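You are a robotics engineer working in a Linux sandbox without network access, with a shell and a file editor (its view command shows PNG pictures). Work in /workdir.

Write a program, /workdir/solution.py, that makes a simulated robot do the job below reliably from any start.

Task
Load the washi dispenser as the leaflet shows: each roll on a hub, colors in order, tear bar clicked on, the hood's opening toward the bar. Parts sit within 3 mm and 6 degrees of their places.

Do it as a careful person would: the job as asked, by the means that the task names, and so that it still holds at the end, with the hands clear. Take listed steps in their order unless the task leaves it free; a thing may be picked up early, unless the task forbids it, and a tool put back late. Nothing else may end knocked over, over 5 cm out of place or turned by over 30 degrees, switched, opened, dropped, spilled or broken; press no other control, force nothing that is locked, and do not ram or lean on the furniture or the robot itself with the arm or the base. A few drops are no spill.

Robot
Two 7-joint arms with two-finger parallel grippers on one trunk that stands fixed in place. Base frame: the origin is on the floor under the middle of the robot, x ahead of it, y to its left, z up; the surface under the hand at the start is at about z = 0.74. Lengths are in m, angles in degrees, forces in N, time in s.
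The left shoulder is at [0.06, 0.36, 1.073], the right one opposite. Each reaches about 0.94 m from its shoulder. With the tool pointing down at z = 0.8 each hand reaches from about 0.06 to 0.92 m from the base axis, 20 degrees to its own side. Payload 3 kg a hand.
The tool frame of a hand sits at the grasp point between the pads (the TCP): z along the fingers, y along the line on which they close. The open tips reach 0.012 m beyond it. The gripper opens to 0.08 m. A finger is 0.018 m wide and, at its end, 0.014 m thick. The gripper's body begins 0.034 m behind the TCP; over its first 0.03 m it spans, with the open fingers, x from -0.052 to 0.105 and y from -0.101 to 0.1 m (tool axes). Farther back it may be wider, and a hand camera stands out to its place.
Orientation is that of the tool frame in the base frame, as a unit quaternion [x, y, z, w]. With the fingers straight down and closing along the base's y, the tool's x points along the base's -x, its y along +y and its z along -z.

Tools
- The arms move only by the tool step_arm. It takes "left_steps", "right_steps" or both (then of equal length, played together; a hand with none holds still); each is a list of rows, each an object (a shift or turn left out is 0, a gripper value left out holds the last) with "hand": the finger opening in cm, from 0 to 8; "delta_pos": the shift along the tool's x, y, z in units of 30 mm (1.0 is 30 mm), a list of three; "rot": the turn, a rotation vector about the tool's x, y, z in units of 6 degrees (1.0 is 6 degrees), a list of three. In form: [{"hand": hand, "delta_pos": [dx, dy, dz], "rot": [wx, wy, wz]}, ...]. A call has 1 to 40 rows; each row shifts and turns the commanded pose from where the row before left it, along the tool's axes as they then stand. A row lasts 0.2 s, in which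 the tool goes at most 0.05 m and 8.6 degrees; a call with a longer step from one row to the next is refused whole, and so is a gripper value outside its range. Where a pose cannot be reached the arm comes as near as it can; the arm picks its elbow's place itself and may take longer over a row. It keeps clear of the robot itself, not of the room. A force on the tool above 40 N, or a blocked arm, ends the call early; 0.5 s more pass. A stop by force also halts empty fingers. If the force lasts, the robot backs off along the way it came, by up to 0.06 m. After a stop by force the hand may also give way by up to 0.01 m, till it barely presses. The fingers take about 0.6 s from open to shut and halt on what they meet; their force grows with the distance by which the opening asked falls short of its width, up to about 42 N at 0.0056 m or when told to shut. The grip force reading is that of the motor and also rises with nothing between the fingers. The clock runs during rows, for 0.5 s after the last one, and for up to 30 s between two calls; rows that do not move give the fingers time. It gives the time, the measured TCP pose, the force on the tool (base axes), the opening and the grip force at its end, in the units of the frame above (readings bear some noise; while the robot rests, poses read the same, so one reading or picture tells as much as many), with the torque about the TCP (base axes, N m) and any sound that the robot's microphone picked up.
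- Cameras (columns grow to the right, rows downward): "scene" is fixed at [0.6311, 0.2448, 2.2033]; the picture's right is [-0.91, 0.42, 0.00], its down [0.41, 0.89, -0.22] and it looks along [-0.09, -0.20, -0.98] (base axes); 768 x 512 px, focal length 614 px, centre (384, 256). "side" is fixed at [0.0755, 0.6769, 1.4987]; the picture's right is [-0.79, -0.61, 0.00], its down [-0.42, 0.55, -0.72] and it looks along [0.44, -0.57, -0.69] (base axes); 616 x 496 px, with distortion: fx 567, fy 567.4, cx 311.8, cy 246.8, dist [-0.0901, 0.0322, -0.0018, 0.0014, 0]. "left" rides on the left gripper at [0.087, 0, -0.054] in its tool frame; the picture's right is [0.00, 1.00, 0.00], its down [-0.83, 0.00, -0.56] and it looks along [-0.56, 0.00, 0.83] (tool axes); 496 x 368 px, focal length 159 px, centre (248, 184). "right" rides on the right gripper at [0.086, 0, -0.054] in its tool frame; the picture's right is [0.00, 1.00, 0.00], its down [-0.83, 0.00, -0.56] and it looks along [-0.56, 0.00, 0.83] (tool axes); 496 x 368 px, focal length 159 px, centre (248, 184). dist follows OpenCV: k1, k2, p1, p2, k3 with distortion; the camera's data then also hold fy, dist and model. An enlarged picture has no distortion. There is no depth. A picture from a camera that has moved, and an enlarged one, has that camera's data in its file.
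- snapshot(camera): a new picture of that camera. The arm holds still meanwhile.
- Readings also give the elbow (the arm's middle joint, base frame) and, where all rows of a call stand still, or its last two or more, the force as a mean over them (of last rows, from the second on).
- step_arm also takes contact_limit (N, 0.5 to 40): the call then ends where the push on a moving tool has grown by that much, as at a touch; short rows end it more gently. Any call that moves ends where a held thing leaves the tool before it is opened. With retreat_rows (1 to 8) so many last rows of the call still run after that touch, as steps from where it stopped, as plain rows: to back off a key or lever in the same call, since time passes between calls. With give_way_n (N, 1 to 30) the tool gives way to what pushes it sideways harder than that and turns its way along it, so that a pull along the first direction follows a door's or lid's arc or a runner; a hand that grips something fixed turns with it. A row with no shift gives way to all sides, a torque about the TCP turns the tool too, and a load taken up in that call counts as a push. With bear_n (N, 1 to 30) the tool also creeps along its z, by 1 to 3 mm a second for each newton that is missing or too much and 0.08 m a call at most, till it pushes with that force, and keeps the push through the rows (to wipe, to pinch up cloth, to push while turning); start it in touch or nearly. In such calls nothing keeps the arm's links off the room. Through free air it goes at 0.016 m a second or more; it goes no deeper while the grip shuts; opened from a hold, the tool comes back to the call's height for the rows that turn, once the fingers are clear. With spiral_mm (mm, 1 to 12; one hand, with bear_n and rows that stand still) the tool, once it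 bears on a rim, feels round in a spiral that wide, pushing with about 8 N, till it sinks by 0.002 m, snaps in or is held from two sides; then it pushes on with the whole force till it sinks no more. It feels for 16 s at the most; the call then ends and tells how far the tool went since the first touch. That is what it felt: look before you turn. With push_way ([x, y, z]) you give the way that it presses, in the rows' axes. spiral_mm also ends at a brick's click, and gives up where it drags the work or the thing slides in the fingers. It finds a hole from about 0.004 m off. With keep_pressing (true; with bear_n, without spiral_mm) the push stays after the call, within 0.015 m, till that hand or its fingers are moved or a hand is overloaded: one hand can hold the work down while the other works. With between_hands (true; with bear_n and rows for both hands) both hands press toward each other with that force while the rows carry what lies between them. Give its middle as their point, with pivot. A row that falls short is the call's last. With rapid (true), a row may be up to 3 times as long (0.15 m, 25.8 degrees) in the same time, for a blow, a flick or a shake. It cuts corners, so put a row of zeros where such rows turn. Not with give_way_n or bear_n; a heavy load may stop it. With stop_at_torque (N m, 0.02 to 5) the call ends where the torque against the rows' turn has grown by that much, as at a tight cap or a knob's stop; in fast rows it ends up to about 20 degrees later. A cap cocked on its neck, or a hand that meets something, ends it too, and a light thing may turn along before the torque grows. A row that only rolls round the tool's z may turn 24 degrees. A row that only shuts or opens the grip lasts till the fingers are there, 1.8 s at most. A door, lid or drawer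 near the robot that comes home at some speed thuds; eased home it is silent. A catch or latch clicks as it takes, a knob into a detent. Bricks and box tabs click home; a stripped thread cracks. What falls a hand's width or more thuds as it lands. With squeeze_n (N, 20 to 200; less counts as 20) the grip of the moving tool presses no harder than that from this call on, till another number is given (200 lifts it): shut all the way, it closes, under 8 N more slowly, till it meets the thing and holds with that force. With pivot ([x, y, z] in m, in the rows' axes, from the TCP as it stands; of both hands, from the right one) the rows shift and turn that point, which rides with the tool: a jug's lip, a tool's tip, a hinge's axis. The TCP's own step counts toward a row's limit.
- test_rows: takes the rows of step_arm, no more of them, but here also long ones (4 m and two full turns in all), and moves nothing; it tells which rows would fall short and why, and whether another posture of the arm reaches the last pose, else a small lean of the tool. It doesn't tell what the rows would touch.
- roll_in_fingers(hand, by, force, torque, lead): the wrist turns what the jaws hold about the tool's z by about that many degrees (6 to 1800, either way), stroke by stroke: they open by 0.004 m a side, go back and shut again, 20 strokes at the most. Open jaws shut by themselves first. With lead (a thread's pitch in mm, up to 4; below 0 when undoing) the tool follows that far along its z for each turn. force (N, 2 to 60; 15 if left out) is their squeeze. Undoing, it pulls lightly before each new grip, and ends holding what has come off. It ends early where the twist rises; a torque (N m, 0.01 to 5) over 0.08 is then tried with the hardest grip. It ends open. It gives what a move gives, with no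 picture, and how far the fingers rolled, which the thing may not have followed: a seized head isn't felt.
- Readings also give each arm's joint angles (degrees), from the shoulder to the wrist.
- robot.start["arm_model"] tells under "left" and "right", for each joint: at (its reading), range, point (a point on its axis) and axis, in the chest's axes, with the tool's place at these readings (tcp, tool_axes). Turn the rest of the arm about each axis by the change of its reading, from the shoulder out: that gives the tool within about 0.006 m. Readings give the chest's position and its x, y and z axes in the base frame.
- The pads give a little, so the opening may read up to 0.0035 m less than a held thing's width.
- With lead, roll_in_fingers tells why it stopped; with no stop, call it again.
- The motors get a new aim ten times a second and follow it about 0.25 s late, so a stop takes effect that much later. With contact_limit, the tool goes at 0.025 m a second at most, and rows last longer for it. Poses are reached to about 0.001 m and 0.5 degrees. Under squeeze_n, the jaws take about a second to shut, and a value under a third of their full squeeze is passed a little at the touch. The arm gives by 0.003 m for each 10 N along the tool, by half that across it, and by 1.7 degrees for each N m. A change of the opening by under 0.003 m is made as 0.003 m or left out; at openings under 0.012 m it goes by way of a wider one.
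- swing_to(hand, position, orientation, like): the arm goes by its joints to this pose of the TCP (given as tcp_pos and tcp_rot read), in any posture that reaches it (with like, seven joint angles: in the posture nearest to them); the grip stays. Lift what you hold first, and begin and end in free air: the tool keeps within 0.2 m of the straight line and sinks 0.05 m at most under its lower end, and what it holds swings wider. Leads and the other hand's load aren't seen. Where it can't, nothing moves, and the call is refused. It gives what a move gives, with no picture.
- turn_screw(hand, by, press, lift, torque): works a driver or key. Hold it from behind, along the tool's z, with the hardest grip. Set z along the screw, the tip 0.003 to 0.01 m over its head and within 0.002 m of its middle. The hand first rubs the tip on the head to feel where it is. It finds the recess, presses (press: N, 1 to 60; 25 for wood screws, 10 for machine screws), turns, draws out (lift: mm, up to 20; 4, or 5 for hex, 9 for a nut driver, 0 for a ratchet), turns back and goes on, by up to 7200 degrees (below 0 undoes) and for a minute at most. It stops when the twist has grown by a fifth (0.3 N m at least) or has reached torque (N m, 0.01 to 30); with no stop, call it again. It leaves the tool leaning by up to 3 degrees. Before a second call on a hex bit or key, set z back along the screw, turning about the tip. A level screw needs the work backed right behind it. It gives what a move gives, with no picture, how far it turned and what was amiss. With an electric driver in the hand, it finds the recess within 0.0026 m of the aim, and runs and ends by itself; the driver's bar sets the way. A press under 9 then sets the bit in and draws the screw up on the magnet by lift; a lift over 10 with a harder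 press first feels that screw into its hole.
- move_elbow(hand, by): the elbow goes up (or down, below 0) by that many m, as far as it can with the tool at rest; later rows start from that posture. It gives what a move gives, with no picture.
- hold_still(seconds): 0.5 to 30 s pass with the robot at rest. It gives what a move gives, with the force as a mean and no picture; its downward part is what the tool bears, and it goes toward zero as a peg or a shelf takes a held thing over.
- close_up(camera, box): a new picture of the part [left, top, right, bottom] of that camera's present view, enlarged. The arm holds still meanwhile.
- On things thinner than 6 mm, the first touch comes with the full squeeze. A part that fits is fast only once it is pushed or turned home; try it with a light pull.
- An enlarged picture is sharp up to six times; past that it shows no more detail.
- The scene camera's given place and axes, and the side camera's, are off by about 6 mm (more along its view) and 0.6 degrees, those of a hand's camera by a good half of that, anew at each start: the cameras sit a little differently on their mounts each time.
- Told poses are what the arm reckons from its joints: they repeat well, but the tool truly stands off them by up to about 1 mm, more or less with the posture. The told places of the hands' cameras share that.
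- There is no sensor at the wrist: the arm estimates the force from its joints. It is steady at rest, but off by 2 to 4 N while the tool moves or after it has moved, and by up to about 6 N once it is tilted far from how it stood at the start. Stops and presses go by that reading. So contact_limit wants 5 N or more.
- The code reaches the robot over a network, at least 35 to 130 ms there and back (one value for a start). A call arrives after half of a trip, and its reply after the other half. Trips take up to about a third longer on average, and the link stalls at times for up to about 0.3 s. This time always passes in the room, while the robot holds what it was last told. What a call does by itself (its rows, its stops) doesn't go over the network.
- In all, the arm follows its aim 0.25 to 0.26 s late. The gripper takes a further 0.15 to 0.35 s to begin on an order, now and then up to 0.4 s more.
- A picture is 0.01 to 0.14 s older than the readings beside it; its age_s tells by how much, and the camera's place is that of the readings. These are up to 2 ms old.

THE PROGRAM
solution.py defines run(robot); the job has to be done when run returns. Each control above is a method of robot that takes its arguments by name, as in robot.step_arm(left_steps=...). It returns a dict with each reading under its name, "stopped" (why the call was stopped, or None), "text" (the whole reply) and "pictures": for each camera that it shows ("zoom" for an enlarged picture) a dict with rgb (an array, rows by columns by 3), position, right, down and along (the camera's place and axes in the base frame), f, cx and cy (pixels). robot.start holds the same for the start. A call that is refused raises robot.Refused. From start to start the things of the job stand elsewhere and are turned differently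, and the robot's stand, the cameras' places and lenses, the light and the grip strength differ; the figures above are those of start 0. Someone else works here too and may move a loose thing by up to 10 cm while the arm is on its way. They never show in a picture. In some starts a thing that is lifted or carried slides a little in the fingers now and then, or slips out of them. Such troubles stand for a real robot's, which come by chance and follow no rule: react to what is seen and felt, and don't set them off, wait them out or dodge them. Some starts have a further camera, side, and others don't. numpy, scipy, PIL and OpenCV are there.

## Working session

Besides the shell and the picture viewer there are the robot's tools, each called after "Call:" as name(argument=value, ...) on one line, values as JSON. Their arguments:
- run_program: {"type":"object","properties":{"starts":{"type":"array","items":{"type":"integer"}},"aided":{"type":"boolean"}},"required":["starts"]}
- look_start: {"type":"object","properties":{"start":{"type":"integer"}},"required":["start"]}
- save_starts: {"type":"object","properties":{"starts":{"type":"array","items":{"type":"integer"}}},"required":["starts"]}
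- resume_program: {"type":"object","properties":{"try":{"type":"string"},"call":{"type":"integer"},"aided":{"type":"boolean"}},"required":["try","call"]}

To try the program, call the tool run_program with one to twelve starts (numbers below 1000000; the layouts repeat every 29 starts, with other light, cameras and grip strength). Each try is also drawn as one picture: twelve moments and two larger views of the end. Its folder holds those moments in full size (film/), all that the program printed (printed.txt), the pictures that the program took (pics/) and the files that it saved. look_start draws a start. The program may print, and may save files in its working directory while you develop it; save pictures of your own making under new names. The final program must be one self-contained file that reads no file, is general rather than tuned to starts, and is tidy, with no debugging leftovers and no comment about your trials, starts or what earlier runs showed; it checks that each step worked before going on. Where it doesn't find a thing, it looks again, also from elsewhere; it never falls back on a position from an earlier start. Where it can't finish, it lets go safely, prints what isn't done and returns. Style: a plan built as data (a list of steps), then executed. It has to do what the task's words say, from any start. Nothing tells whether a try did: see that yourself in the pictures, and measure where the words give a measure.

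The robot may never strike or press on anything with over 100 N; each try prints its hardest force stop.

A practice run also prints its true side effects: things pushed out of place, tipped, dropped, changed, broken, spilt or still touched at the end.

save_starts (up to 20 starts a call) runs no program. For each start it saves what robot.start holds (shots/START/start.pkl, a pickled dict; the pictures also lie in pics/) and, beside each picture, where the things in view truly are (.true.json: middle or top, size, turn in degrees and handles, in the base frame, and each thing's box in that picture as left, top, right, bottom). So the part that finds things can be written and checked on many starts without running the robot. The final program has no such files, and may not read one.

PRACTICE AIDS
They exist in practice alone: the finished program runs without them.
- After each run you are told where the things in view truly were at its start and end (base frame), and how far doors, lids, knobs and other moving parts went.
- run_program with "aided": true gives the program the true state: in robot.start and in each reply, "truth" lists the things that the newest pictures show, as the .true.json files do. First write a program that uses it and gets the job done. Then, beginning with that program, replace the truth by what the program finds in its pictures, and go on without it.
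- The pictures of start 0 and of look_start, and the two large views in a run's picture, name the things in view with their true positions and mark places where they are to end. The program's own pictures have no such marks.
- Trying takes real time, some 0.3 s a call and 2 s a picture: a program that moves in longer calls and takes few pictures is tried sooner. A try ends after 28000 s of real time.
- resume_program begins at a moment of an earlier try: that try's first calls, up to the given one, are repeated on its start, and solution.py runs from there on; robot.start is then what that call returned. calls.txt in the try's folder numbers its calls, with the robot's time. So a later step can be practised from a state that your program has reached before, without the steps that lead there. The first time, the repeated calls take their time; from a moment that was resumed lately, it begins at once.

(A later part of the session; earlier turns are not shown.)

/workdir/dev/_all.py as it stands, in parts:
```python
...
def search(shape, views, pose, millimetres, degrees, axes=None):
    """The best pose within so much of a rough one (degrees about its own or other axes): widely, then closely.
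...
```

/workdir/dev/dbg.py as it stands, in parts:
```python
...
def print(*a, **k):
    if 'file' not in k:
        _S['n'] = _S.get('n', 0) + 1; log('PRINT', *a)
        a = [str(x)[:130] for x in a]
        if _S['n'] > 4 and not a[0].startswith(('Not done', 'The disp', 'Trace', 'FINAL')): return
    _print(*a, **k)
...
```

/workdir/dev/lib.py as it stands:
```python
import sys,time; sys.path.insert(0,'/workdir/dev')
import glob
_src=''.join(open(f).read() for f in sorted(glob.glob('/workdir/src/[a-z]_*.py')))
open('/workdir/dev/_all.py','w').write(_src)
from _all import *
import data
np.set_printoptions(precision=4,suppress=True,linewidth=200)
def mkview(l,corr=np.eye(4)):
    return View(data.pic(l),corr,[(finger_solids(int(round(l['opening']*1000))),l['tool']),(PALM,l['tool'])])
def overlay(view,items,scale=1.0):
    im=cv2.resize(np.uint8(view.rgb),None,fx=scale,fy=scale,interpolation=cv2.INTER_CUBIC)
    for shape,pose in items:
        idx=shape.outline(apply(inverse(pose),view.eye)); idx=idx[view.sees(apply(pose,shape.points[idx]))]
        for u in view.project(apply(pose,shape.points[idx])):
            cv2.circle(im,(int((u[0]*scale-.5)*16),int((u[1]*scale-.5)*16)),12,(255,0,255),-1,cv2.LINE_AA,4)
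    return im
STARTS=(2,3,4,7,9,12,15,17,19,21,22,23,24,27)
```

Call:
run_program(starts=[123,124,125,126,127,128,129,130,131,132,133,134])

```text
start 123: the program ran to its end; ended at 768 s after 569 calls; force stops 0; side effects: none; picture: runs/032_start123/film.png
truly, at the start (base frame, m): dispenser base middle [0.56, 0.027, 0.773], turned 130.0 degrees; tape hub middle [0.491, -0.197, 0.763], turned -157.0 degrees; wide washi roll middle [0.705, 0.011, 0.757], turned 25.0 degrees; tape hub middle [0.504, -0.395, 0.755], turned 6.0 degrees; wide washi roll middle [0.517, 0.246, 0.757], turned 11.0 degrees; tape hub middle [0.647, -0.307, 0.763], turned 126.0 degrees; wide washi roll middle [0.548, 0.388, 0.757], turned 97.0 degrees; tape hub middle [0.598, -0.125, 0.763], turned 26.0 degrees; wide washi roll middle [0.604, 0.203, 0.757], turned 161.0 degrees; tape hub middle [0.53, -0.272, 0.763], turned -63.0 degrees; wide washi roll middle [0.458, 0.351, 0.754], turned 116.0 degrees; dispenser hood middle [0.736, 0.335, 0.784], turned -21.0 degrees; tear bar middle [0.698, -0.235, 0.763], turned -90.0 degrees; dispenser board middle [0.62, 0.011, 0.749], turned -90.0 degrees
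truly, at the end (base frame, m): dispenser base middle [0.561, 0.028, 0.773], turned 130.0 degrees; tape hub middle [0.596, -0.027, 0.789], turned 40.0 degrees; wide washi roll middle [0.596, -0.026, 0.788], turned 40.0 degrees; tape hub middle [0.512, 0.072, 0.789], turned -140.0 degrees; wide washi roll middle [0.575, -0.001, 0.788], turned -140.0 degrees; tape hub middle [0.575, -0.002, 0.789], turned 40.0 degrees; wide washi roll middle [0.554, 0.023, 0.788], turned -140.0 degrees; tape hub middle [0.533, 0.048, 0.789], turned -140.0 degrees; wide washi roll middle [0.533, 0.048, 0.788], turned -140.0 degrees; tape hub middle [0.554, 0.022, 0.789], turned -140.0 degrees; wide washi roll middle [0.512, 0.073, 0.788], turned -140.0 degrees; dispenser hood middle [0.555, 0.023, 0.797], turned 130.0 degrees; tear bar middle [0.589, 0.051, 0.781], turned -50.0 degrees; burnisher middle [0.485, -0.69, 0.752], turned -86.0 degrees; caddy middle [0.635, -0.73, 0.757], turned -90.0 degrees
The dispenser is loaded.

start 124: the program ran to its end; ended at 1875 s after 1533 calls; force stops 0; side effects: none; picture: runs/032_start124/film.png
truly, at the start (base frame, m): dispenser base middle [0.515, -0.168, 0.773], turned -170.0 degrees; tape hub middle [0.765, -0.278, 0.754], turned 3.0 degrees; wide washi roll middle [0.611, 0.058, 0.757], turned -117.0 degrees; tape hub middle [0.542, -0.479, 0.763], turned -163.0 degrees; wide washi roll middle [0.469, -0.017, 0.757], turned -54.0 degrees; tape hub middle [0.517, -0.371, 0.763], turned 135.0 degrees; wide washi roll middle [0.455, 0.127, 0.757], turned 12.0 degrees; tape hub middle [0.453, -0.339, 0.763], turned 99.0 degrees; wide washi roll middle [0.725, -0.024, 0.757], turned -175.0 degrees; tape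 hub middle [0.621, -0.472, 0.763], turned 82.0 degrees; wide washi roll middle [0.438, 0.261, 0.754], turned -88.0 degrees; dispenser hood middle [0.567, 0.303, 0.782], turned -174.0 degrees; tear bar middle [0.678, -0.384, 0.763], turned 81.0 degrees; dispenser board middle [0.6, -0.1, 0.749], turned -90.0 degrees; burnisher middle [0.485, -0.79, 0.752], turned -86.0 degrees
truly, at the end (base frame, m): dispenser base middle [0.514, -0.165, 0.773], turned -169.0 degrees; tape hub middle [0.451, -0.185, 0.789], turned -80.0 degrees; wide washi roll middle [0.579, -0.161, 0.788], turned -80.0 degrees; tape hub middle [0.483, -0.179, 0.789], turned 100.0 degrees; wide washi roll middle [0.547, -0.167, 0.788], turned -79.0 degrees; tape hub middle [0.547, -0.167, 0.789], turned 101.0 degrees; wide washi roll middle [0.515, -0.173, 0.788], turned 101.0 degrees; tape hub middle [0.515, -0.173, 0.789], turned 101.0 degrees; wide washi roll middle [0.483, -0.179, 0.788], turned -80.0 degrees; tape hub middle [0.579, -0.161, 0.789], turned -79.0 degrees; wide washi roll middle [0.451, -0.185, 0.788], turned 100.0 degrees; dispenser hood middle [0.558, 0.019, 0.783], turned -169.0 degrees; tear bar middle [0.508, -0.128, 0.781], turned -169.0 degrees; burnisher middle [0.485, -0.79, 0.752], turned -86.0 degrees; caddy middle [0.635, -0.83, 0.757], turned -90.0 degrees
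put the hood on: the left arm did not get where it was sent (stopped in row 10 (left hand): the held thing left the tool; the commanded pose is now the measured one)
put the hood on: the hood is not in sight
put the hood on: the hood is not in sight
put the hood on: the hood is not in sight
put the hood on: the hood is not in sight
put the hood on: the hood is not in sight
put the hood on: the hood is not in sight
put the hood on: the hood is not in sight
put the hood on: the hood is not in sight
put the hood on: the hood is not in sight
put the hood on: the hood is not where it was
put the hood on: the hood is not in sight
Not done: put the hood on

start 125: the program ran to its end; ended at 932 s after 705 calls; force stops 0; side effects: none; picture: runs/032_start125/film.png
truly, at the start (base frame, m): dispenser base middle [0.399, 0.013, 0.773], turned -90.0 degrees; tape hub middle [0.243, -0.273, 0.763], turned -115.0 degrees; wide washi roll middle [0.544, 0.039, 0.755], turned -84.0 degrees; tape hub middle [0.356, -0.32, 0.763], turned 157.0 degrees; wide washi roll middle [0.515, -0.082, 0.757], turned -142.0 degrees; tape hub middle [0.527, -0.27, 0.763], turned -156.0 degrees; wide washi roll middle [0.4, 0.306, 0.757], turned -52.0 degrees; tape hub middle [0.251, 0.004, 0.763], turned 80.0 degrees; wide washi roll middle [0.281, 0.086, 0.757], turned -138.0 degrees; tape hub middle [0.312, -0.257, 0.763], turned 146.0 degrees; wide washi roll middle [0.253, 0.346, 0.757], turned 75.0 degrees; dispenser hood middle [0.437, 0.188, 0.785], turned -7.0 degrees; tear bar middle [0.468, -0.232, 0.763], turned -90.0 degrees; dispenser leaflet middle [0.698, 0.019, 0.873], turned -91.0 degrees; dispenser board middle [0.387, 0.013, 0.749], turned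 -90.0 degrees; burnisher middle [0.285, -0.69, 0.752], turned -86.0 degrees
truly, at the end (base frame, m): dispenser base middle [0.399, 0.013, 0.773], turned -90.0 degrees; tape hub middle [0.408, -0.053, 0.789], turned 0.0 degrees; wide washi roll middle [0.407, 0.077, 0.788], turned 0.0 degrees; tape hub middle [0.408, 0.012, 0.789], turned 0.0 degrees; wide washi roll middle [0.407, 0.044, 0.788], turned -180.0 degrees; tape hub middle [0.407, 0.077, 0.789], turned -180.0 degrees; wide washi roll middle [0.408, 0.012, 0.788], turned 180.0 degrees; tape hub middle [0.407, 0.044, 0.789], turned 0.0 degrees; wide washi roll middle [0.408, -0.021, 0.788], turned -180.0 degrees; tape hub middle [0.408, -0.02, 0.789], turned 0.0 degrees; wide washi roll middle [0.408, -0.053, 0.788], turned 0.0 degrees; dispenser hood middle [0.408, 0.013, 0.797], turned -90.0 degrees; tear bar middle [0.362, 0.013, 0.781], turned -90.0 degrees; caddy middle [0.435, -0.73, 0.757], turned -90.0 degrees
The dispenser is loaded.

start 126: the program ran to its end; ended at 774 s after 626 calls; force stops 0; side effects: none; picture: runs/032_start126/film.png
truly, at the start (base frame, m): dispenser base middle [0.624, 0.016, 0.773], turned 171.0 degrees; tape hub middle [0.569, -0.098, 0.763], turned -9.0 degrees; wide washi roll middle [0.452, 0.033, 0.757], turned -92.0 degrees; tape hub middle [0.498, -0.322, 0.763], turned 121.0 degrees; wide washi roll middle [0.479, 0.234, 0.757], turned -15.0 degrees; tape hub middle [0.578, -0.317, 0.763], turned -139.0 degrees; wide washi roll middle [0.557, 0.345, 0.757], turned -166.0 degrees; tape hub middle [0.452, 0.095, 0.763], turned 164.0 degrees; wide washi roll middle [0.602, 0.238, 0.757], turned -47.0 degrees; tape hub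 middle [0.615, -0.234, 0.763], turned -18.0 degrees; wide washi roll middle [0.628, 0.41, 0.757], turned 175.0 degrees; dispenser hood middle [0.689, 0.281, 0.785], turned -90.0 degrees; tear bar middle [0.739, -0.265, 0.755], turned -118.0 degrees; dispenser leaflet middle [0.894, 0.125, 0.873], turned -84.0 degrees; dispenser board middle [0.598, 0.036, 0.749], turned -90.0 degrees; burnisher middle [0.485, -0.64, 0.752], turned -86.0 degrees
truly, at the end (base frame, m): dispenser base middle [0.624, 0.016, 0.773], turned 170.0 degrees; tape hub middle [0.655, 0.003, 0.789], turned -100.0 degrees; wide washi roll middle [0.686, -0.002, 0.788], turned -100.0 degrees; tape hub middle [0.559, 0.02, 0.789], turned -100.0 degrees; wide washi roll middle [0.655, 0.003, 0.788], turned -100.0 degrees; tape hub middle [0.59, 0.014, 0.789], turned -100.0 degrees; wide washi roll middle [0.622, 0.008, 0.788], turned -100.0 degrees; tape hub middle [0.686, -0.003, 0.789], turned -100.0 degrees; wide washi roll middle [0.59, 0.014, 0.788], turned 80.0 degrees; tape hub middle [0.622, 0.008, 0.789], turned -100.0 degrees; wide washi roll middle [0.559, 0.02, 0.788], turned -100.0 degrees; dispenser hood middle [0.623, 0.007, 0.797], turned 170.0 degrees; tear bar middle [0.631, 0.052, 0.781], turned -10.0 degrees; burnisher middle [0.485, -0.64, 0.752], turned -86.0 degrees; caddy middle [0.635, -0.68, 0.757], turned -90.0 degrees
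The dispenser is loaded.

start 127: the program ran to its end; ended at 726 s after 597 calls; force stops 0; side effects: none; picture: runs/032_start127/film.png
truly, at the start (base frame, m): dispenser base middle [0.572, 0.011, 0.773], turned -89.0 degrees; tape hub middle [0.429, -0.159, 0.763], turned -109.0 degrees; wide washi roll middle [0.704, -0.01, 0.757], turned 2.0 degrees; tape hub middle [0.428, -0.37, 0.763], turned -54.0 degrees; wide washi roll middle [0.491, 0.365, 0.757], turned -169.0 degrees; tape hub middle [0.694, -0.289, 0.763], turned -27.0 degrees; wide washi roll middle [0.537, 0.249, 0.757], turned 23.0 degrees; tape hub middle [0.434, -0.015, 0.763], turned -176.0 degrees; wide washi roll middle [0.446, 0.057, 0.757], turned 39.0 degrees; tape hub middle [0.6, -0.252, 0.763], turned 38.0 degrees; wide washi roll middle [0.675, 0.103, 0.757], turned 35.0 degrees; dispenser hood middle [0.707, 0.354, 0.783], turned 153.0 degrees; tear bar middle [0.645, -0.233, 0.763], turned -89.0 degrees; dispenser board middle [0.56, 0.01, 0.749], turned -89.0 degrees; burnisher middle [0.435, -0.69, 0.752], turned -86.0 degrees
truly, at the end (base frame, m): dispenser base middle [0.572, 0.011, 0.773], turned -89.0 degrees; tape hub middle [0.581, -0.022, 0.789], turned 1.0 degrees; wide washi roll middle [0.58, 0.074, 0.788], turned -179.0 degrees; tape hub middle [0.581, 0.01, 0.789], turned -179.0 degrees; wide washi roll middle [0.58, 0.043, 0.788], turned -179.0 degrees; tape hub middle [0.58, 0.075, 0.789], turned 1.0 degrees; wide washi roll middle [0.581, 0.01, 0.788], turned 1.0 degrees; tape hub middle [0.58, 0.043, 0.789], turned 1.0 degrees; wide washi roll middle [0.581, -0.023, 0.788], turned 179.0 degrees; tape hub middle [0.582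, -0.054, 0.789], turned 1.0 degrees; wide washi roll middle [0.582, -0.054, 0.788], turned 1.0 degrees; dispenser hood middle [0.58, 0.012, 0.797], turned -89.0 degrees; tear bar middle [0.535, 0.01, 0.781], turned -89.0 degrees; caddy middle [0.585, -0.73, 0.757], turned -90.0 degrees; burnisher middle [0.435, -0.69, 0.752], turned -86.0 degrees
put a hub into roll 2: the hub is not where it was
The dispenser is loaded.

start 128: the program ran to its end; ended at 1037 s after 764 calls; force stops 0; side effects: none; picture: runs/032_start128/film.png
truly, at the start (base frame, m): dispenser base middle [0.587, -0.053, 0.773], turned -175.0 degrees; tape hub middle [0.836, -0.142, 0.755], turned -94.0 degrees; wide washi roll middle [0.756, -0.069, 0.757], turned -159.0 degrees; tape hub middle [0.528, -0.388, 0.763], turned -137.0 degrees; wide washi roll middle [0.551, -0.144, 0.757], turned -88.0 degrees; tape hub middle [0.687, -0.337, 0.763], turned -32.0 degrees; wide washi roll middle [0.666, 0.209, 0.757], turned 123.0 degrees; tape hub middle [0.473, -0.238, 0.755], turned 48.0 degrees; wide washi roll middle [0.495, 0.221, 0.754], turned -52.0 degrees; tape hub middle [0.659, -0.402, 0.763], turned 17.0 degrees; wide washi roll middle [0.516, 0.126, 0.757], turned 122.0 degrees; dispenser hood middle [0.756, 0.087, 0.785], turned 79.0 degrees; tear bar middle [0.73, -0.355, 0.763], turned -90.0 degrees; dispenser board middle [0.652, -0.109, 0.749], turned -90.0 degrees
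truly, at the end (base frame, m): dispenser base middle [0.587, -0.055, 0.773], turned -175.0 degrees; tape hub middle [0.522, -0.068, 0.789], turned 95.0 degrees; wide washi roll middle [0.652, -0.058, 0.788], turned 95.0 degrees; tape hub middle [0.588, -0.064, 0.789], turned 95.0 degrees; wide washi roll middle [0.619, -0.06, 0.788], turned -85.0 degrees; tape hub middle [0.652, -0.058, 0.789], turned -85.0 degrees; wide washi roll middle [0.587, -0.064, 0.788], turned 95.0 degrees; tape hub middle [0.555, -0.066, 0.789], turned -86.0 degrees; wide washi roll middle [0.555, -0.066, 0.788], turned 94.0 degrees; tape hub middle [0.62, -0.06, 0.789], turned 95.0 degrees; wide washi roll middle [0.522, -0.068, 0.788], turned 94.0 degrees; dispenser hood middle [0.588, -0.062, 0.797], turned -175.0 degrees; tear bar middle [0.584, -0.018, 0.781], turned 5.0 degrees; burnisher middle [0.535, -0.79, 0.752], turned -86.0 degrees; caddy middle [0.685, -0.83, 0.757], turned -90.0 degrees
put a hub into roll 1: the right arm did not get where it was sent (stopped in row 8 (right hand): the held thing left the tool; the commanded pose is now the measured one)
put a hub into roll 3: the right arm did not get where it was sent (stopped in row 2 (right hand): the held thing left the tool; the commanded pose is now the measured one)
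The dispenser is loaded.

start 129: the program ran to its end; ended at 993 s after 751 calls; force stops 0; side effects: none; picture: runs/032_start129/film.png
truly, at the start (base frame, m): dispenser base middle [0.56, 0.038, 0.773], turned -76.0 degrees; tape hub middle [0.765, -0.208, 0.754], turned 14.0 degrees; wide washi roll middle [0.443, 0.208, 0.755], turned 57.0 degrees; tape hub middle [0.457, -0.301, 0.763], turned 26.0 degrees; wide washi roll middle [0.742, 0.161, 0.757], turned -92.0 degrees; tape hub middle [0.633, -0.208, 0.763], turned 49.0 degrees; wide washi roll middle [0.607, 0.263, 0.757], turned 114.0 degrees; tape hub middle [0.728, -0.029, 0.763], turned -120.0 degrees; wide washi roll middle [0.443, 0.339, 0.755], turned 112.0 degrees; tape hub middle [0.513, -0.222, 0.763], turned -117.0 degrees; wide washi roll middle [0.588, 0.426, 0.757], turned -167.0 degrees; dispenser hood middle [0.708, 0.323, 0.785], turned -77.0 degrees; tear bar middle [0.636, -0.281, 0.755], turned -170.0 degrees; dispenser board middle [0.6, 0.05, 0.749], turned -90.0 degrees
truly, at the end (base frame, m): dispenser base middle [0.561, 0.039, 0.773], turned -76.0 degrees; tape hub middle [0.585, -0.023, 0.789], turned -166.0 degrees; wide washi roll middle [0.553, 0.103, 0.788], turned -166.0 degrees; tape hub middle [0.577, 0.009, 0.789], turned -166.0 degrees; wide washi roll middle [0.561, 0.071, 0.788], turned -166.0 degrees; tape hub middle [0.569, 0.041, 0.789], turned -166.0 degrees; wide washi roll middle [0.57, 0.04, 0.788], turned -166.0 degrees; tape hub middle [0.561, 0.071, 0.789], turned 14.0 degrees; wide washi roll middle [0.577, 0.008, 0.788], turned 14.0 degrees; tape hub middle [0.554, 0.103, 0.789], turned 14.0 degrees; wide washi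 roll middle [0.585, -0.024, 0.788], turned -166.0 degrees; dispenser hood middle [0.569, 0.04, 0.797], turned -76.0 degrees; tear bar middle [0.525, 0.03, 0.781], turned -76.0 degrees; burnisher middle [0.485, -0.64, 0.752], turned -86.0 degrees; caddy middle [0.635, -0.68, 0.757], turned -90.0 degrees
put a hub into roll 5: the right arm did not get where it was sent (stopped in row 12 (right hand): the held thing left the tool; the commanded pose is now the measured one)
The dispenser is loaded.

start 130: the program ran to its end; ended at 1028 s after 794 calls; force stops 0; side effects: none; picture: runs/032_start130/film.png
truly, at the start (base frame, m): dispenser base middle [0.512, 0.05, 0.773], turned -90.0 degrees; tape hub middle [0.393, 0.056, 0.763], turned -28.0 degrees; wide washi roll middle [0.367, 0.438, 0.755], turned -105.0 degrees; tape hub middle [0.529, -0.266, 0.763], turned 63.0 degrees; wide washi roll middle [0.37, 0.21, 0.757], turned 57.0 degrees; tape hub middle [0.358, -0.271, 0.763], turned -124.0 degrees; wide washi roll middle [0.506, 0.315, 0.757], turned -69.0 degrees; tape hub middle [0.626, -0.045, 0.763], turned 31.0 degrees; wide washi roll middle [0.666, 0.348, 0.753], turned 118.0 degrees; tape hub middle [0.373, -0.365, 0.755], turned -51.0 degrees; wide washi roll middle [0.492, 0.407, 0.757], turned -160.0 degrees; dispenser hood middle [0.561, 0.221, 0.785], turned 171.0 degrees; tear bar middle [0.595, -0.179, 0.763], turned -99.0 degrees; dispenser board middle [0.5, 0.05, 0.749], turned -90.0 degrees; dispenser leaflet middle [0.793, -0.007, 0.873], turned -87.0 degrees
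truly, at the end (base frame, m): dispenser base middle [0.512, 0.05, 0.773], turned -90.0 degrees; tape hub middle [0.52, 0.083, 0.789], turned 0.0 degrees; wide washi roll middle [0.52, 0.114, 0.788], turned 0.0 degrees; tape hub middle [0.52, 0.051, 0.789], turned -180.0 degrees; wide washi roll middle [0.52, 0.082, 0.788], turned -180.0 degrees; tape hub middle [0.52, 0.018, 0.789], turned -180.0 degrees; wide washi roll middle [0.521, 0.051, 0.788], turned 180.0 degrees; tape hub middle [0.52, 0.115, 0.789], turned 0.0 degrees; wide washi roll middle [0.52, 0.017, 0.788], turned -180.0 degrees; tape hub middle [0.52, -0.015, 0.789], turned 0.0 degrees; wide washi roll middle [0.52, -0.015, 0.788], turned 180.0 degrees; dispenser hood middle [0.52, 0.05, 0.797], turned -90.0 degrees; tear bar middle [0.475, 0.05, 0.781], turned -90.0 degrees; caddy middle [0.535, -0.68, 0.757], turned -90.0 degrees; burnisher middle [0.385, -0.64, 0.752], turned -86.0 degrees
put a hub into roll 3: the roll 3 is not where it was
put a hub into roll 5: the hub is not where it was
put a hub into roll 5: the hub is not where it was
The dispenser is loaded.

start 131: the program ran to its end; ended at 781 s after 626 calls; force stops 0; side effects: none; picture: runs/032_start131/film.png
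truly, at the start (base frame, m): dispenser base middle [0.536, 0.165, 0.773], turned 165.0 degrees; tape hub middle [0.619, -0.01, 0.763], turned -10.0 degrees; wide washi roll middle [0.382, 0.094, 0.757], turned -88.0 degrees; tape hub middle [0.376, -0.138, 0.763], turned -55.0 degrees; wide washi roll middle [0.343, 0.023, 0.755], turned 130.0 degrees; tape hub middle [0.362, -0.311, 0.755], turned -19.0 degrees; wide washi roll middle [0.338, 0.388, 0.754], turned 10.0 degrees; tape hub middle [0.518, -0.009, 0.763], turned 3.0 degrees; wide washi roll middle [0.339, 0.235, 0.754], turned 76.0 degrees; tape hub middle [0.566, -0.163, 0.763], turned 112.0 degrees; wide washi roll middle [0.434, 0.487, 0.755], turned -136.0 degrees; dispenser hood middle [0.592, 0.413, 0.785], turned -130.0 degrees; tear bar middle [0.5, -0.267, 0.755], turned -8.0 degrees; dispenser board middle [0.5, 0.1, 0.749], turned -90.0 degrees; dispenser leaflet middle [0.812, 0.015, 0.873], turned -102.0 degrees
truly, at the end (base frame, m): dispenser base middle [0.536, 0.165, 0.773], turned 165.0 degrees; tape hub middle [0.597, 0.141, 0.789], turned 75.0 degrees; wide washi roll middle [0.597, 0.141, 0.788], turned -105.0 degrees; tape hub middle [0.534, 0.157, 0.789], turned -105.0 degrees; wide washi roll middle [0.565, 0.149, 0.788], turned 75.0 degrees; tape hub middle [0.471, 0.173, 0.789], turned -105.0 degrees; wide washi roll middle [0.534, 0.157, 0.788], turned 75.0 degrees; tape hub middle [0.565, 0.149, 0.789], turned 75.0 degrees; wide washi roll middle [0.502, 0.166, 0.788], turned 75.0 degrees; tape hub middle [0.502, 0.165, 0.789], turned 75.0 degrees; wide washi roll middle [0.471, 0.173, 0.788], turned -105.0 degrees; dispenser hood middle [0.534, 0.158, 0.797],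 turned 166.0 degrees; tear bar middle [0.546, 0.201, 0.781], turned 165.0 degrees; caddy middle [0.535, -0.63, 0.757], turned -90.0 degrees; burnisher middle [0.385, -0.59, 0.752], turned -86.0 degrees
The dispenser is loaded.

start 132: the program ran to its end; ended at 934 s after 740 calls; force stops 0; side effects: none; picture: runs/032_start132/film.png
truly, at the start (base frame, m): dispenser base middle [0.617, 0.037, 0.773], turned 9.0 degrees; tape hub middle [0.697, -0.067, 0.763], turned 148.0 degrees; wide washi roll middle [0.488, 0.412, 0.753], turned -146.0 degrees; tape hub middle [0.662, -0.262, 0.763], turned -139.0 degrees; wide washi roll middle [0.617, 0.406, 0.757], turned -128.0 degrees; tape hub middle [0.57, -0.274, 0.763], turned 63.0 degrees; wide washi roll middle [0.659, 0.312, 0.757], turned -146.0 degrees; tape hub middle [0.807, -0.031, 0.763], turned -106.0 degrees; wide washi roll middle [0.543, 0.157, 0.757], turned -52.0 degrees; tape hub middle [0.67, -0.172, 0.763], turned -7.0 degrees; wide washi roll middle [0.49, 0.243, 0.753], turned -150.0 degrees; dispenser hood middle [0.745, 0.336, 0.785], turned -89.0 degrees; tear bar middle [0.76, -0.198, 0.763], turned -126.0 degrees; dispenser board middle [0.658, 0.09, 0.749], turned -89.0 degrees
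truly, at the end (base frame, m): dispenser base middle [0.617, 0.038, 0.773], turned 9.0 degrees; tape hub middle [0.552, 0.036, 0.789], turned 99.0 degrees; wide washi roll middle [0.552, 0.036, 0.788], turned -81.0 degrees; tape hub middle [0.583, 0.041, 0.789], turned 99.0 degrees; wide washi roll middle [0.583, 0.041, 0.788], turned 99.0 degrees; tape hub middle [0.615, 0.047, 0.789], turned 99.0 degrees; wide washi roll middle [0.616, 0.047, 0.788], turned 99.0 degrees; tape hub middle [0.68, 0.056, 0.789], turned 99.0 degrees; wide washi roll middle [0.649, 0.051, 0.788], turned 99.0 degrees; tape hub middle [0.648, 0.051, 0.789], turned -81.0 degrees; wide washi roll middle [0.681, 0.056, 0.788], turned -81.0 degrees; dispenser hood middle [0.615, 0.046, 0.797], turned 9.0 degrees; tear bar middle [0.623, 0.002, 0.781], turned -170.0 degrees; burnisher middle [0.535, -0.59, 0.752], turned -86.0 degrees; caddy middle [0.685, -0.63, 0.757], turned -90.0 degrees
put a hub into roll 3: the right arm did not get where it was sent (stopped in row 4 (right hand): the held thing left the tool; the commanded pose is now the measured one)
The dispenser is loaded.

start 133: the program ran to its end; ended at 923 s after 712 calls; force stops 0; side effects: none; picture: runs/032_start133/film.png
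truly, at the start (base frame, m): dispenser base middle [0.645, -0.02, 0.773], turned 77.0 degrees; tape hub middle [0.471, -0.141, 0.763], turned 174.0 degrees; wide washi roll middle [0.452, 0.386, 0.754], turned 97.0 degrees; tape hub middle [0.522, -0.271, 0.763], turned 86.0 degrees; wide washi roll middle [0.477, -0.016, 0.757], turned -6.0 degrees; tape hub middle [0.549, -0.365, 0.763], turned -103.0 degrees; wide washi roll middle [0.579, 0.167, 0.757], turned 73.0 degrees; tape hub middle [0.769, -0.17, 0.754], turned 16.0 degrees; wide washi roll middle [0.535, 0.251, 0.757], turned -96.0 degrees; tape hub middle [0.469, -0.335, 0.763], turned -16.0 degrees; wide washi roll middle [0.635, 0.298, 0.757], turned -12.0 degrees; dispenser hood middle [0.742, 0.253, 0.785], turned -80.0 degrees; tear bar middle [0.663, -0.267, 0.755], turned 29.0 degrees; dispenser board middle [0.6, 0.0, 0.749], turned -90.0 degrees; burnisher middle [0.485, -0.69, 0.752], turned -86.0 degrees
truly, at the end (base frame, m): dispenser base middle [0.644, -0.019, 0.773], turned 77.0 degrees; tape hub middle [0.636, -0.017, 0.789], turned 167.0 degrees; wide washi roll middle [0.622, -0.08, 0.788], turned 167.0 degrees; tape hub middle [0.643, 0.015, 0.789], turned 167.0 degrees; wide washi roll middle [0.629, -0.048, 0.788], turned -13.0 degrees; tape hub middle [0.622, -0.08, 0.789], turned -13.0 degrees; wide washi roll middle [0.636, -0.017, 0.788], turned -13.0 degrees; tape hub middle [0.65, 0.047, 0.789], turned -13.0 degrees; wide washi roll middle [0.643, 0.015, 0.788], turned 167.0 degrees; tape hub middle [0.628, -0.049, 0.789], turned -13.0 degrees; wide washi roll middle [0.65, 0.047, 0.788], turned -13.0 degrees; dispenser hood middle [0.636, -0.018, 0.797], turned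 77.0 degrees; tear bar middle [0.68, -0.027, 0.781], turned 77.0 degrees; burnisher middle [0.485, -0.69, 0.752], turned -86.0 degrees; caddy middle [0.635, -0.73, 0.757], turned -90.0 degrees
The dispenser is loaded.

start 134: the program ran to its end; ended at 900 s after 688 calls; force stops 0; side effects: none; picture: runs/032_start134/film.png
truly, at the start (base frame, m): dispenser base middle [0.628, 0.078, 0.773], turned -47.0 degrees; tape hub middle [0.618, -0.063, 0.763], turned -111.0 degrees; wide washi roll middle [0.815, 0.257, 0.753], turned 172.0 degrees; tape hub middle [0.586, -0.161, 0.763], turned -10.0 degrees; wide washi roll middle [0.615, 0.396, 0.757], turned -92.0 degrees; tape hub middle [0.514, -0.226, 0.763], turned -149.0 degrees; wide washi roll middle [0.701, 0.277, 0.757], turned 80.0 degrees; tape hub middle [0.731, -0.076, 0.763], turned 163.0 degrees; wide washi roll middle [0.563, 0.479, 0.757], turned -10.0 degrees; tape hub middle [0.617, -0.272, 0.763], turned 105.0 degrees; wide washi roll middle [0.485, 0.091, 0.753], turned 97.0 degrees; dispenser hood middle [0.772, 0.422, 0.784], turned 18.0 degrees; tear bar middle [0.786, -0.168, 0.755], turned -3.0 degrees; dispenser board middle [0.65, 0.1, 0.749], turned -90.0 degrees; burnisher middle [0.535, -0.59, 0.752], turned -86.0 degrees
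truly, at the end (base frame, m): dispenser base middle [0.629, 0.078, 0.773], turned -47.0 degrees; tape hub middle [0.657, 0.06, 0.789], turned 44.0 degrees; wide washi roll middle [0.591, 0.13, 0.788], turned 43.0 degrees; tape hub middle [0.591, 0.131, 0.789], turned 43.0 degrees; wide washi roll middle [0.613, 0.107, 0.788], turned 43.0 degrees; tape hub middle [0.613, 0.107, 0.789], turned -137.0 degrees; wide washi roll middle [0.635, 0.083, 0.788], turned -137.0 degrees; tape hub middle [0.679, 0.036, 0.789], turned 43.0 degrees; wide washi roll middle [0.657, 0.06, 0.788], turned 44.0 degrees; tape hub middle [0.635, 0.084, 0.789], turned 43.0 degrees; wide washi roll middle [0.68, 0.036, 0.788], turned -137.0 degrees; dispenser hood middle [0.634, 0.083, 0.797], turned -47.0 degrees; tear bar middle [0.602, 0.053, 0.781], turned 133.0 degrees; burnisher middle [0.535, -0.59, 0.752], turned -86.0 degrees; caddy middle [0.685, -0.63, 0.757], turned -90.0 degrees
put a hub into roll 1: the fingers missed the hub
The dispenser is loaded.
```

View /workdir/runs/032_start124/film.png

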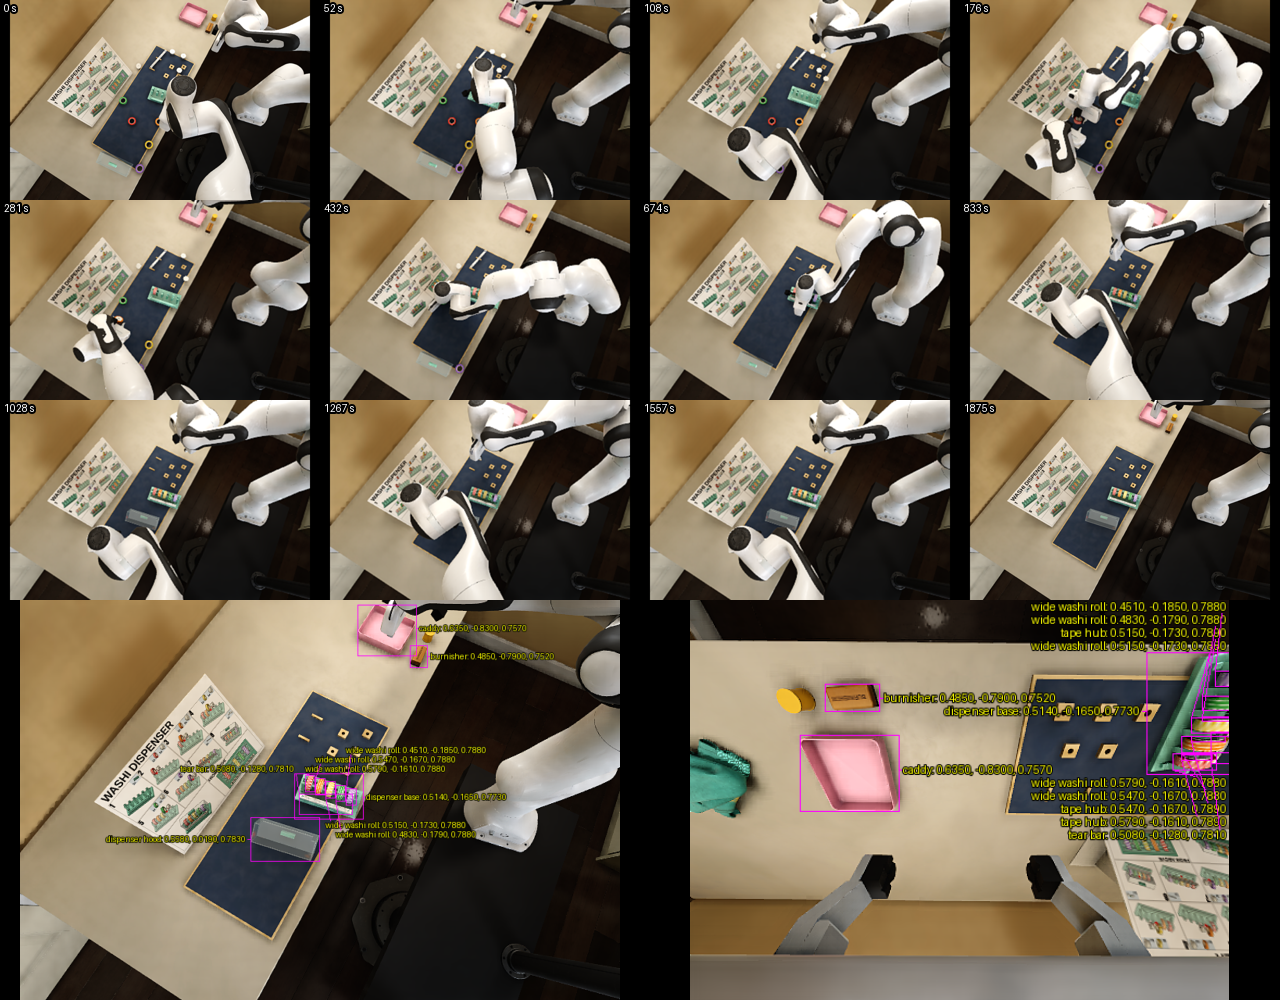

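```bash
cd /workdir; cp solution.py dev/final_032.py; grep -n "left the tool" runs/032_start124/calls.txt | cut -c1-200; ls runs/032_start124/pics | wc -l; ls runs/032_start124/pics | sed -n 200,260p | tr '\n' ' '; sed -n 560,600p runs/032_start124/calls.txt | cut -c1-150
```

```text
1890
1063_zoom.png 1064_zoom.json 1064_zoom.png 1065_zoom.json 1065_zoom.png 1066_zoom.json 1066_zoom.png 1067_zoom.json 1067_zoom.png 1068_zoom.json 1068_zoom.png 1069_zoom.json 1069_zoom.png 1070_zoom.json 1070_zoom.png 1071_zoom.json 1071_zoom.png 1072_zoom.json 1072_zoom.png 1073_zoom.json 1073_zoom.png 1079_zoom.json 1079_zoom.png 1080_zoom.json 1080_zoom.png 1081_zoom.json 1081_zoom.png 1082_zoom.json 1082_zoom.png 1083_zoom.json 1083_zoom.png 1084_zoom.json 1084_zoom.png 1085_zoom.json 1085_zoom.png 1086_zoom.json 1086_zoom.png 1087_zoom.json 1087_zoom.png 1088_zoom.json 1088_zoom.png 1089_zoom.json 1089_zoom.png 1090_zoom.json 1090_zoom.png 1091_zoom.json 1091_zoom.png 1092_zoom.json 1092_zoom.png 1093_zoom.json 1093_zoom.png 1094_zoom.json 1094_zoom.png 1095_zoom.json 1095_zoom.png 1096_zoom.json 1096_zoom.png 1097_zoom.json 1097_zoom.png 1098_zoom.json 1098_zoom.png 560 730.9 s step_arm
561 731.0 s test_rows
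562 734.6 s step_arm
563 734.7 s close_up
564 735.0 s close_up
565 735.7 s close_up
566 737.8 s close_up
567 737.9 s close_up
568 740.2 s close_up
569 740.4 s close_up
570 742.7 s close_up
571 742.8 s close_up
572 745.2 s close_up
573 745.3 s close_up
574 747.9 s close_up
575 748.0 s close_up
576 750.3 s close_up
577 750.4 s close_up
578 752.6 s close_up
579 752.7 s close_up
580 754.9 s close_up
581 755.0 s close_up
582 757.7 s close_up
583 757.8 s close_up
584 760.3 s close_up
585 760.4 s close_up
586 762.6 s close_up
587 762.7 s close_up
588 765.0 s close_up
589 765.1 s close_up
590 767.9 s close_up
591 768.0 s close_up
592 771.2 s close_up
593 771.3 s close_up
594 773.9 s close_up
595 774.0 s close_up
596 776.6 s test_rows
597 780.7 s step_arm
598 780.8 s test_rows
599 784.8 s step_arm
600 785.0 s close_up
```

```bash
cd /workdir; python - <<'EOF'
import cv2,glob,numpy as np
fs=[f'runs/032_start124/pics/{i}_zoom.png' for i in (563,564,565,566,567,568,569,570,600,601,602,603)]
ims=[cv2.resize(cv2.imread(f),(400,297)) if cv2.imread(f) is not None else np.zeros((297,400,3),np.uint8) for f in fs]
cv2.imwrite('/tmp/s.png',np.vstack([np.hstack(ims[i:i+4]) for i in range(0,12,4)]))
EOF
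cat dev/hoodset.py; cat dev/views.py; cat dev/plan.py
```

```text
import sys,re,os; sys.path.insert(0,'/workdir/dev')
from views import *
def hoodset():
    c='/tmp/hoodset.pkl'; D=pickle.load(open(c,'rb')) if os.path.exists(c) else {}
    for f in sorted(glob.glob('/workdir/runs/0[23]*_start*/log.txt')):
        r=f.split('/')[-2]
        if r in D or r=='028_start90': continue
        D[r]=[]; V=None
        for l in open(f):
            m=re.search(r' v(\d+) +examine .*hood HOOD.* Y(\S+) ',l)
            if m:
                V=V or load(r); i=int(m[1]); recs=V[i-2:i]; pose=[x['fits']['HOOD'][0] for x in V[i-6:i] if 'HOOD' in x['fits']][-1]
                if abs(wrap(heading(pose)-float(m[2])))>90: pose=pose@turn('z',180)
                D[r].append((recs,pose))
    pickle.dump(D,open(c,'wb')); return [(r,*x) for r in D for x in D[r]]
import sys; sys.path.insert(0,'/workdir/dev')
from lib import *
import lib,pickle,glob
def folder(run): 
    return sorted(glob.glob(f'/workdir/runs/{run}' if '_' in str(run) else f'/workdir/runs/*_start{run}'))[-1]
def load(run): return pickle.load(open(folder(run)+'/views.pkl','rb'))
def mk(r,skip=()):
    v=View(dict(r['cam'],rgb=cv2.imdecode(r['jpg'],1)),r['corr'],[(finger_solids(round(r['width']*1000)),r['tool']),(PALM,r['tool'])]+[(getattr(lib,n).solids,p) for n,p in r['blockers'] if n not in skip]); return v
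def show(items,out='/tmp/s.png',cols=3,w=496,over=True):
    ims=[];lab=[]
    for tag,r in items:
        v=mk(r); F=r['fits']
        rolls=[k for k in F if k.startswith('ROLL')]
        keep=[k for k in F if k not in rolls or k==max(rolls,key=lambda k:F[k][1])]
        ims.append(overlay(v,[(getattr(lib,k),F[k][0]) for k in keep] if over else [],w/496)); lab.append(f"{tag} {r['who'][-1]} "+' '.join(f'{k}:{F[k][1]:.2f}' for k in keep))
    data.sheet(ims,out,min(cols,len(ims)),w,lab)
if __name__=='__main__':
    V=load(sys.argv[1]); idx=[]
    for a in sys.argv[2:]:
        if a[0]=='-': continue
        idx+=list(range(int(a.split('-')[0]),int(a.split('-')[-1])+1))
    show([(i,V[i-1]) for i in idx],cols=2 if len(idx)<=4 else 3 if len(idx)<=9 else 4,w=744 if len(idx)<=4 else 496 if len(idx)<=9 else 400,over='-n' not in sys.argv)
import sys; sys.path.insert(0,'/workdir/dev')
from lib import *
import pickle,glob
class R:
    Refused=RuntimeError
    def __init__(s): s.start=pickle.load(open('/workdir/shots/0/start.pkl','rb'))
def fake(board,yaw=-90):
    b=Bench(R()); b.board=shift(*board,BOARD_Z)@turn('z',yaw); b.leaflet=b.board@shift(0,0.21,-0.005)@turn('x',60)
    for a in b.arms: a.pose=a.rest
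    return b
def restore(run,i=-1):
    st=pickle.load(open(sorted(glob.glob(f'/workdir/runs/{run}' if '_' in str(run) else f'/workdir/runs/*_start{run}'))[-1]+'/bench.pkl','rb'))[i]
    b=fake((0,0)); b.board,b.leaflet=st['board'],st['leaflet']
    import lib
    for p,(pose,shape,mounted) in zip(b.parts,st['parts']): p.pose,p.shape,p.mounted=pose,getattr(lib,shape),mounted
    return b[ WARN:0@0.009] global loadsave.cpp:275 findDecoder imread_('runs/032_start124/pics/563_zoom.png'): can't open/read file: check file path/integrity
[ WARN:0@0.010] global loadsave.cpp:275 findDecoder imread_('runs/032_start124/pics/564_zoom.png'): can't open/read file: check file path/integrity
[ WARN:0@0.010] global loadsave.cpp:275 findDecoder imread_('runs/032_start124/pics/565_zoom.png'): can't open/read file: check file path/integrity
[ WARN:0@0.021] global loadsave.cpp:275 findDecoder imread_('runs/032_start124/pics/567_zoom.png'): can't open/read file: check file path/integrity
[ WARN:0@0.021] global loadsave.cpp:275 findDecoder imread_('runs/032_start124/pics/568_zoom.png'): can't open/read file: check file path/integrity
[ WARN:0@0.021] global loadsave.cpp:275 findDecoder imread_('runs/032_start124/pics/569_zoom.png'): can't open/read file: check file path/integrity
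[ WARN:0@0.021] global loadsave.cpp:275 findDecoder imread_('runs/032_start124/pics/570_zoom.png'): can't open/read file: check file path/integrity
[ WARN:0@0.021] global loadsave.cpp:275 findDecoder imread_('runs/032_start124/pics/600_zoom.png'): can't open/read file: check file path/integrity
[ WARN:0@0.021] global loadsave.cpp:275 findDecoder imread_('runs/032_start124/pics/601_zoom.png'): can't open/read file: check file path/integrity
[ WARN:0@0.021] global loadsave.cpp:275 findDecoder imread_('runs/032_start124/pics/602_zoom.png'): can't open/read file: check file path/integrity
[ WARN:0@0.021] global loadsave.cpp:275 findDecoder imread_('runs/032_start124/pics/603_zoom.png'): can't open/read file: check file path/integrity
```

View /tmp/s.png

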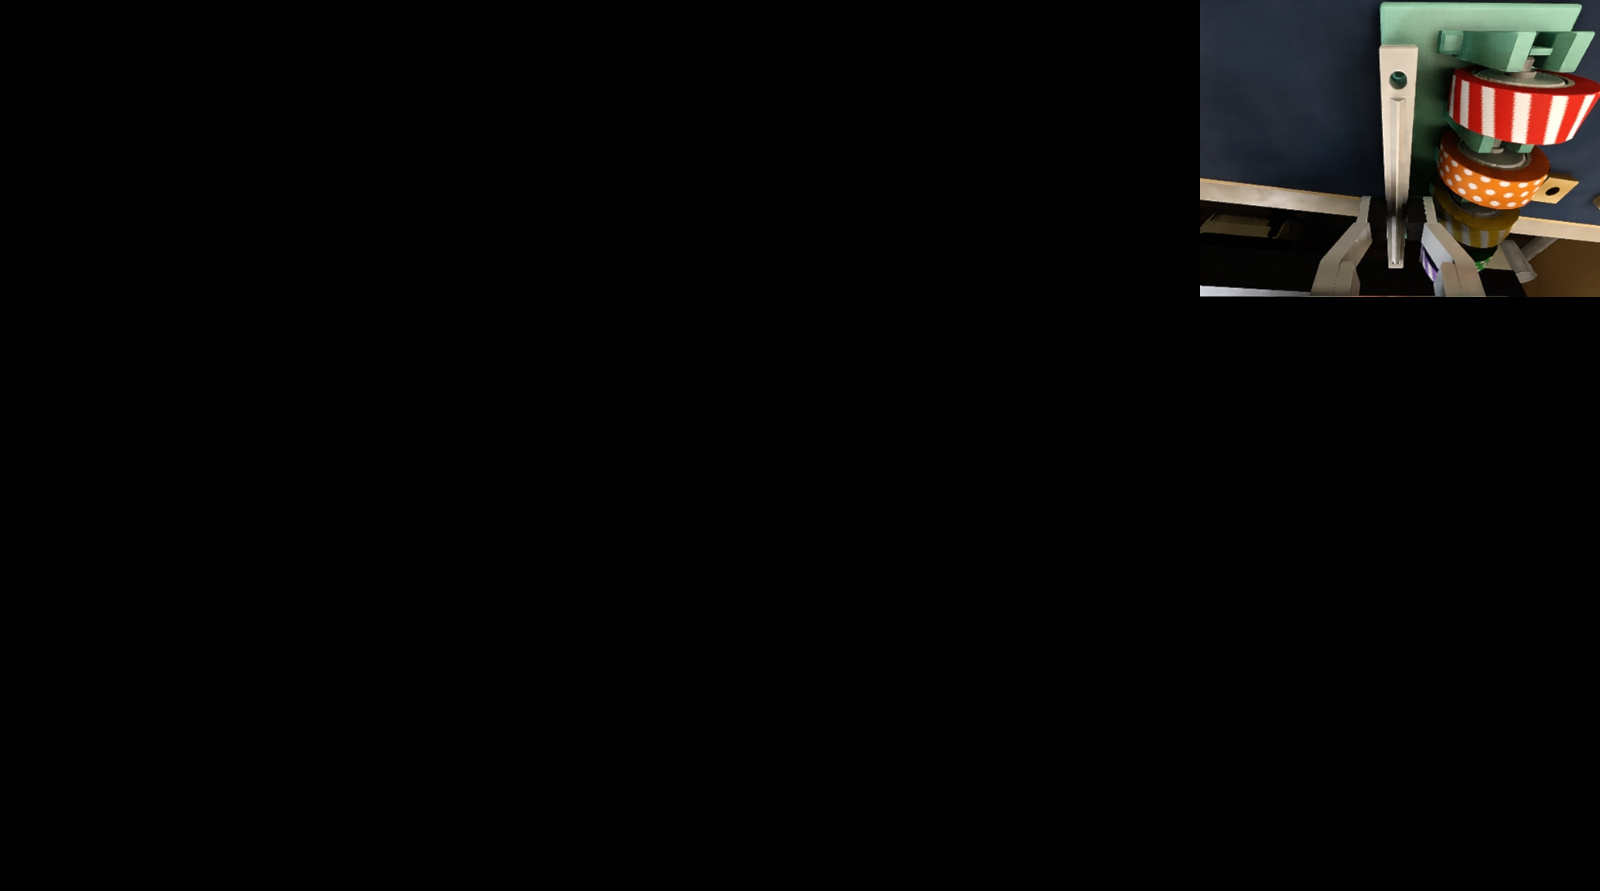

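```bash
cd /workdir; python - <<'EOF'
import cv2,glob,numpy as np,re
fs=sorted(glob.glob('runs/032_start124/pics/*_zoom.png'),key=lambda f:int(re.search(r'/(\d+)_',f)[1]))
n=[int(re.search(r'/(\d+)_',f)[1]) for f in fs]; i=n.index(566); print(n[i:i+60])
sel=fs[i+2:i+18]
ims=[cv2.putText(cv2.resize(cv2.imread(f),(400,297)),f[-13:-9],(3,15),0,0.5,(0,255,255)) for f in sel]
cv2.imwrite('/tmp/s.png',np.vstack([np.hstack(ims[i:i+4]) for i in range(0,16,4)]))
EOF
```

```text
Traceback (most recent call last):
  File "<stdin>", line 3, in <module>
ValueError: 566 is not in list
```

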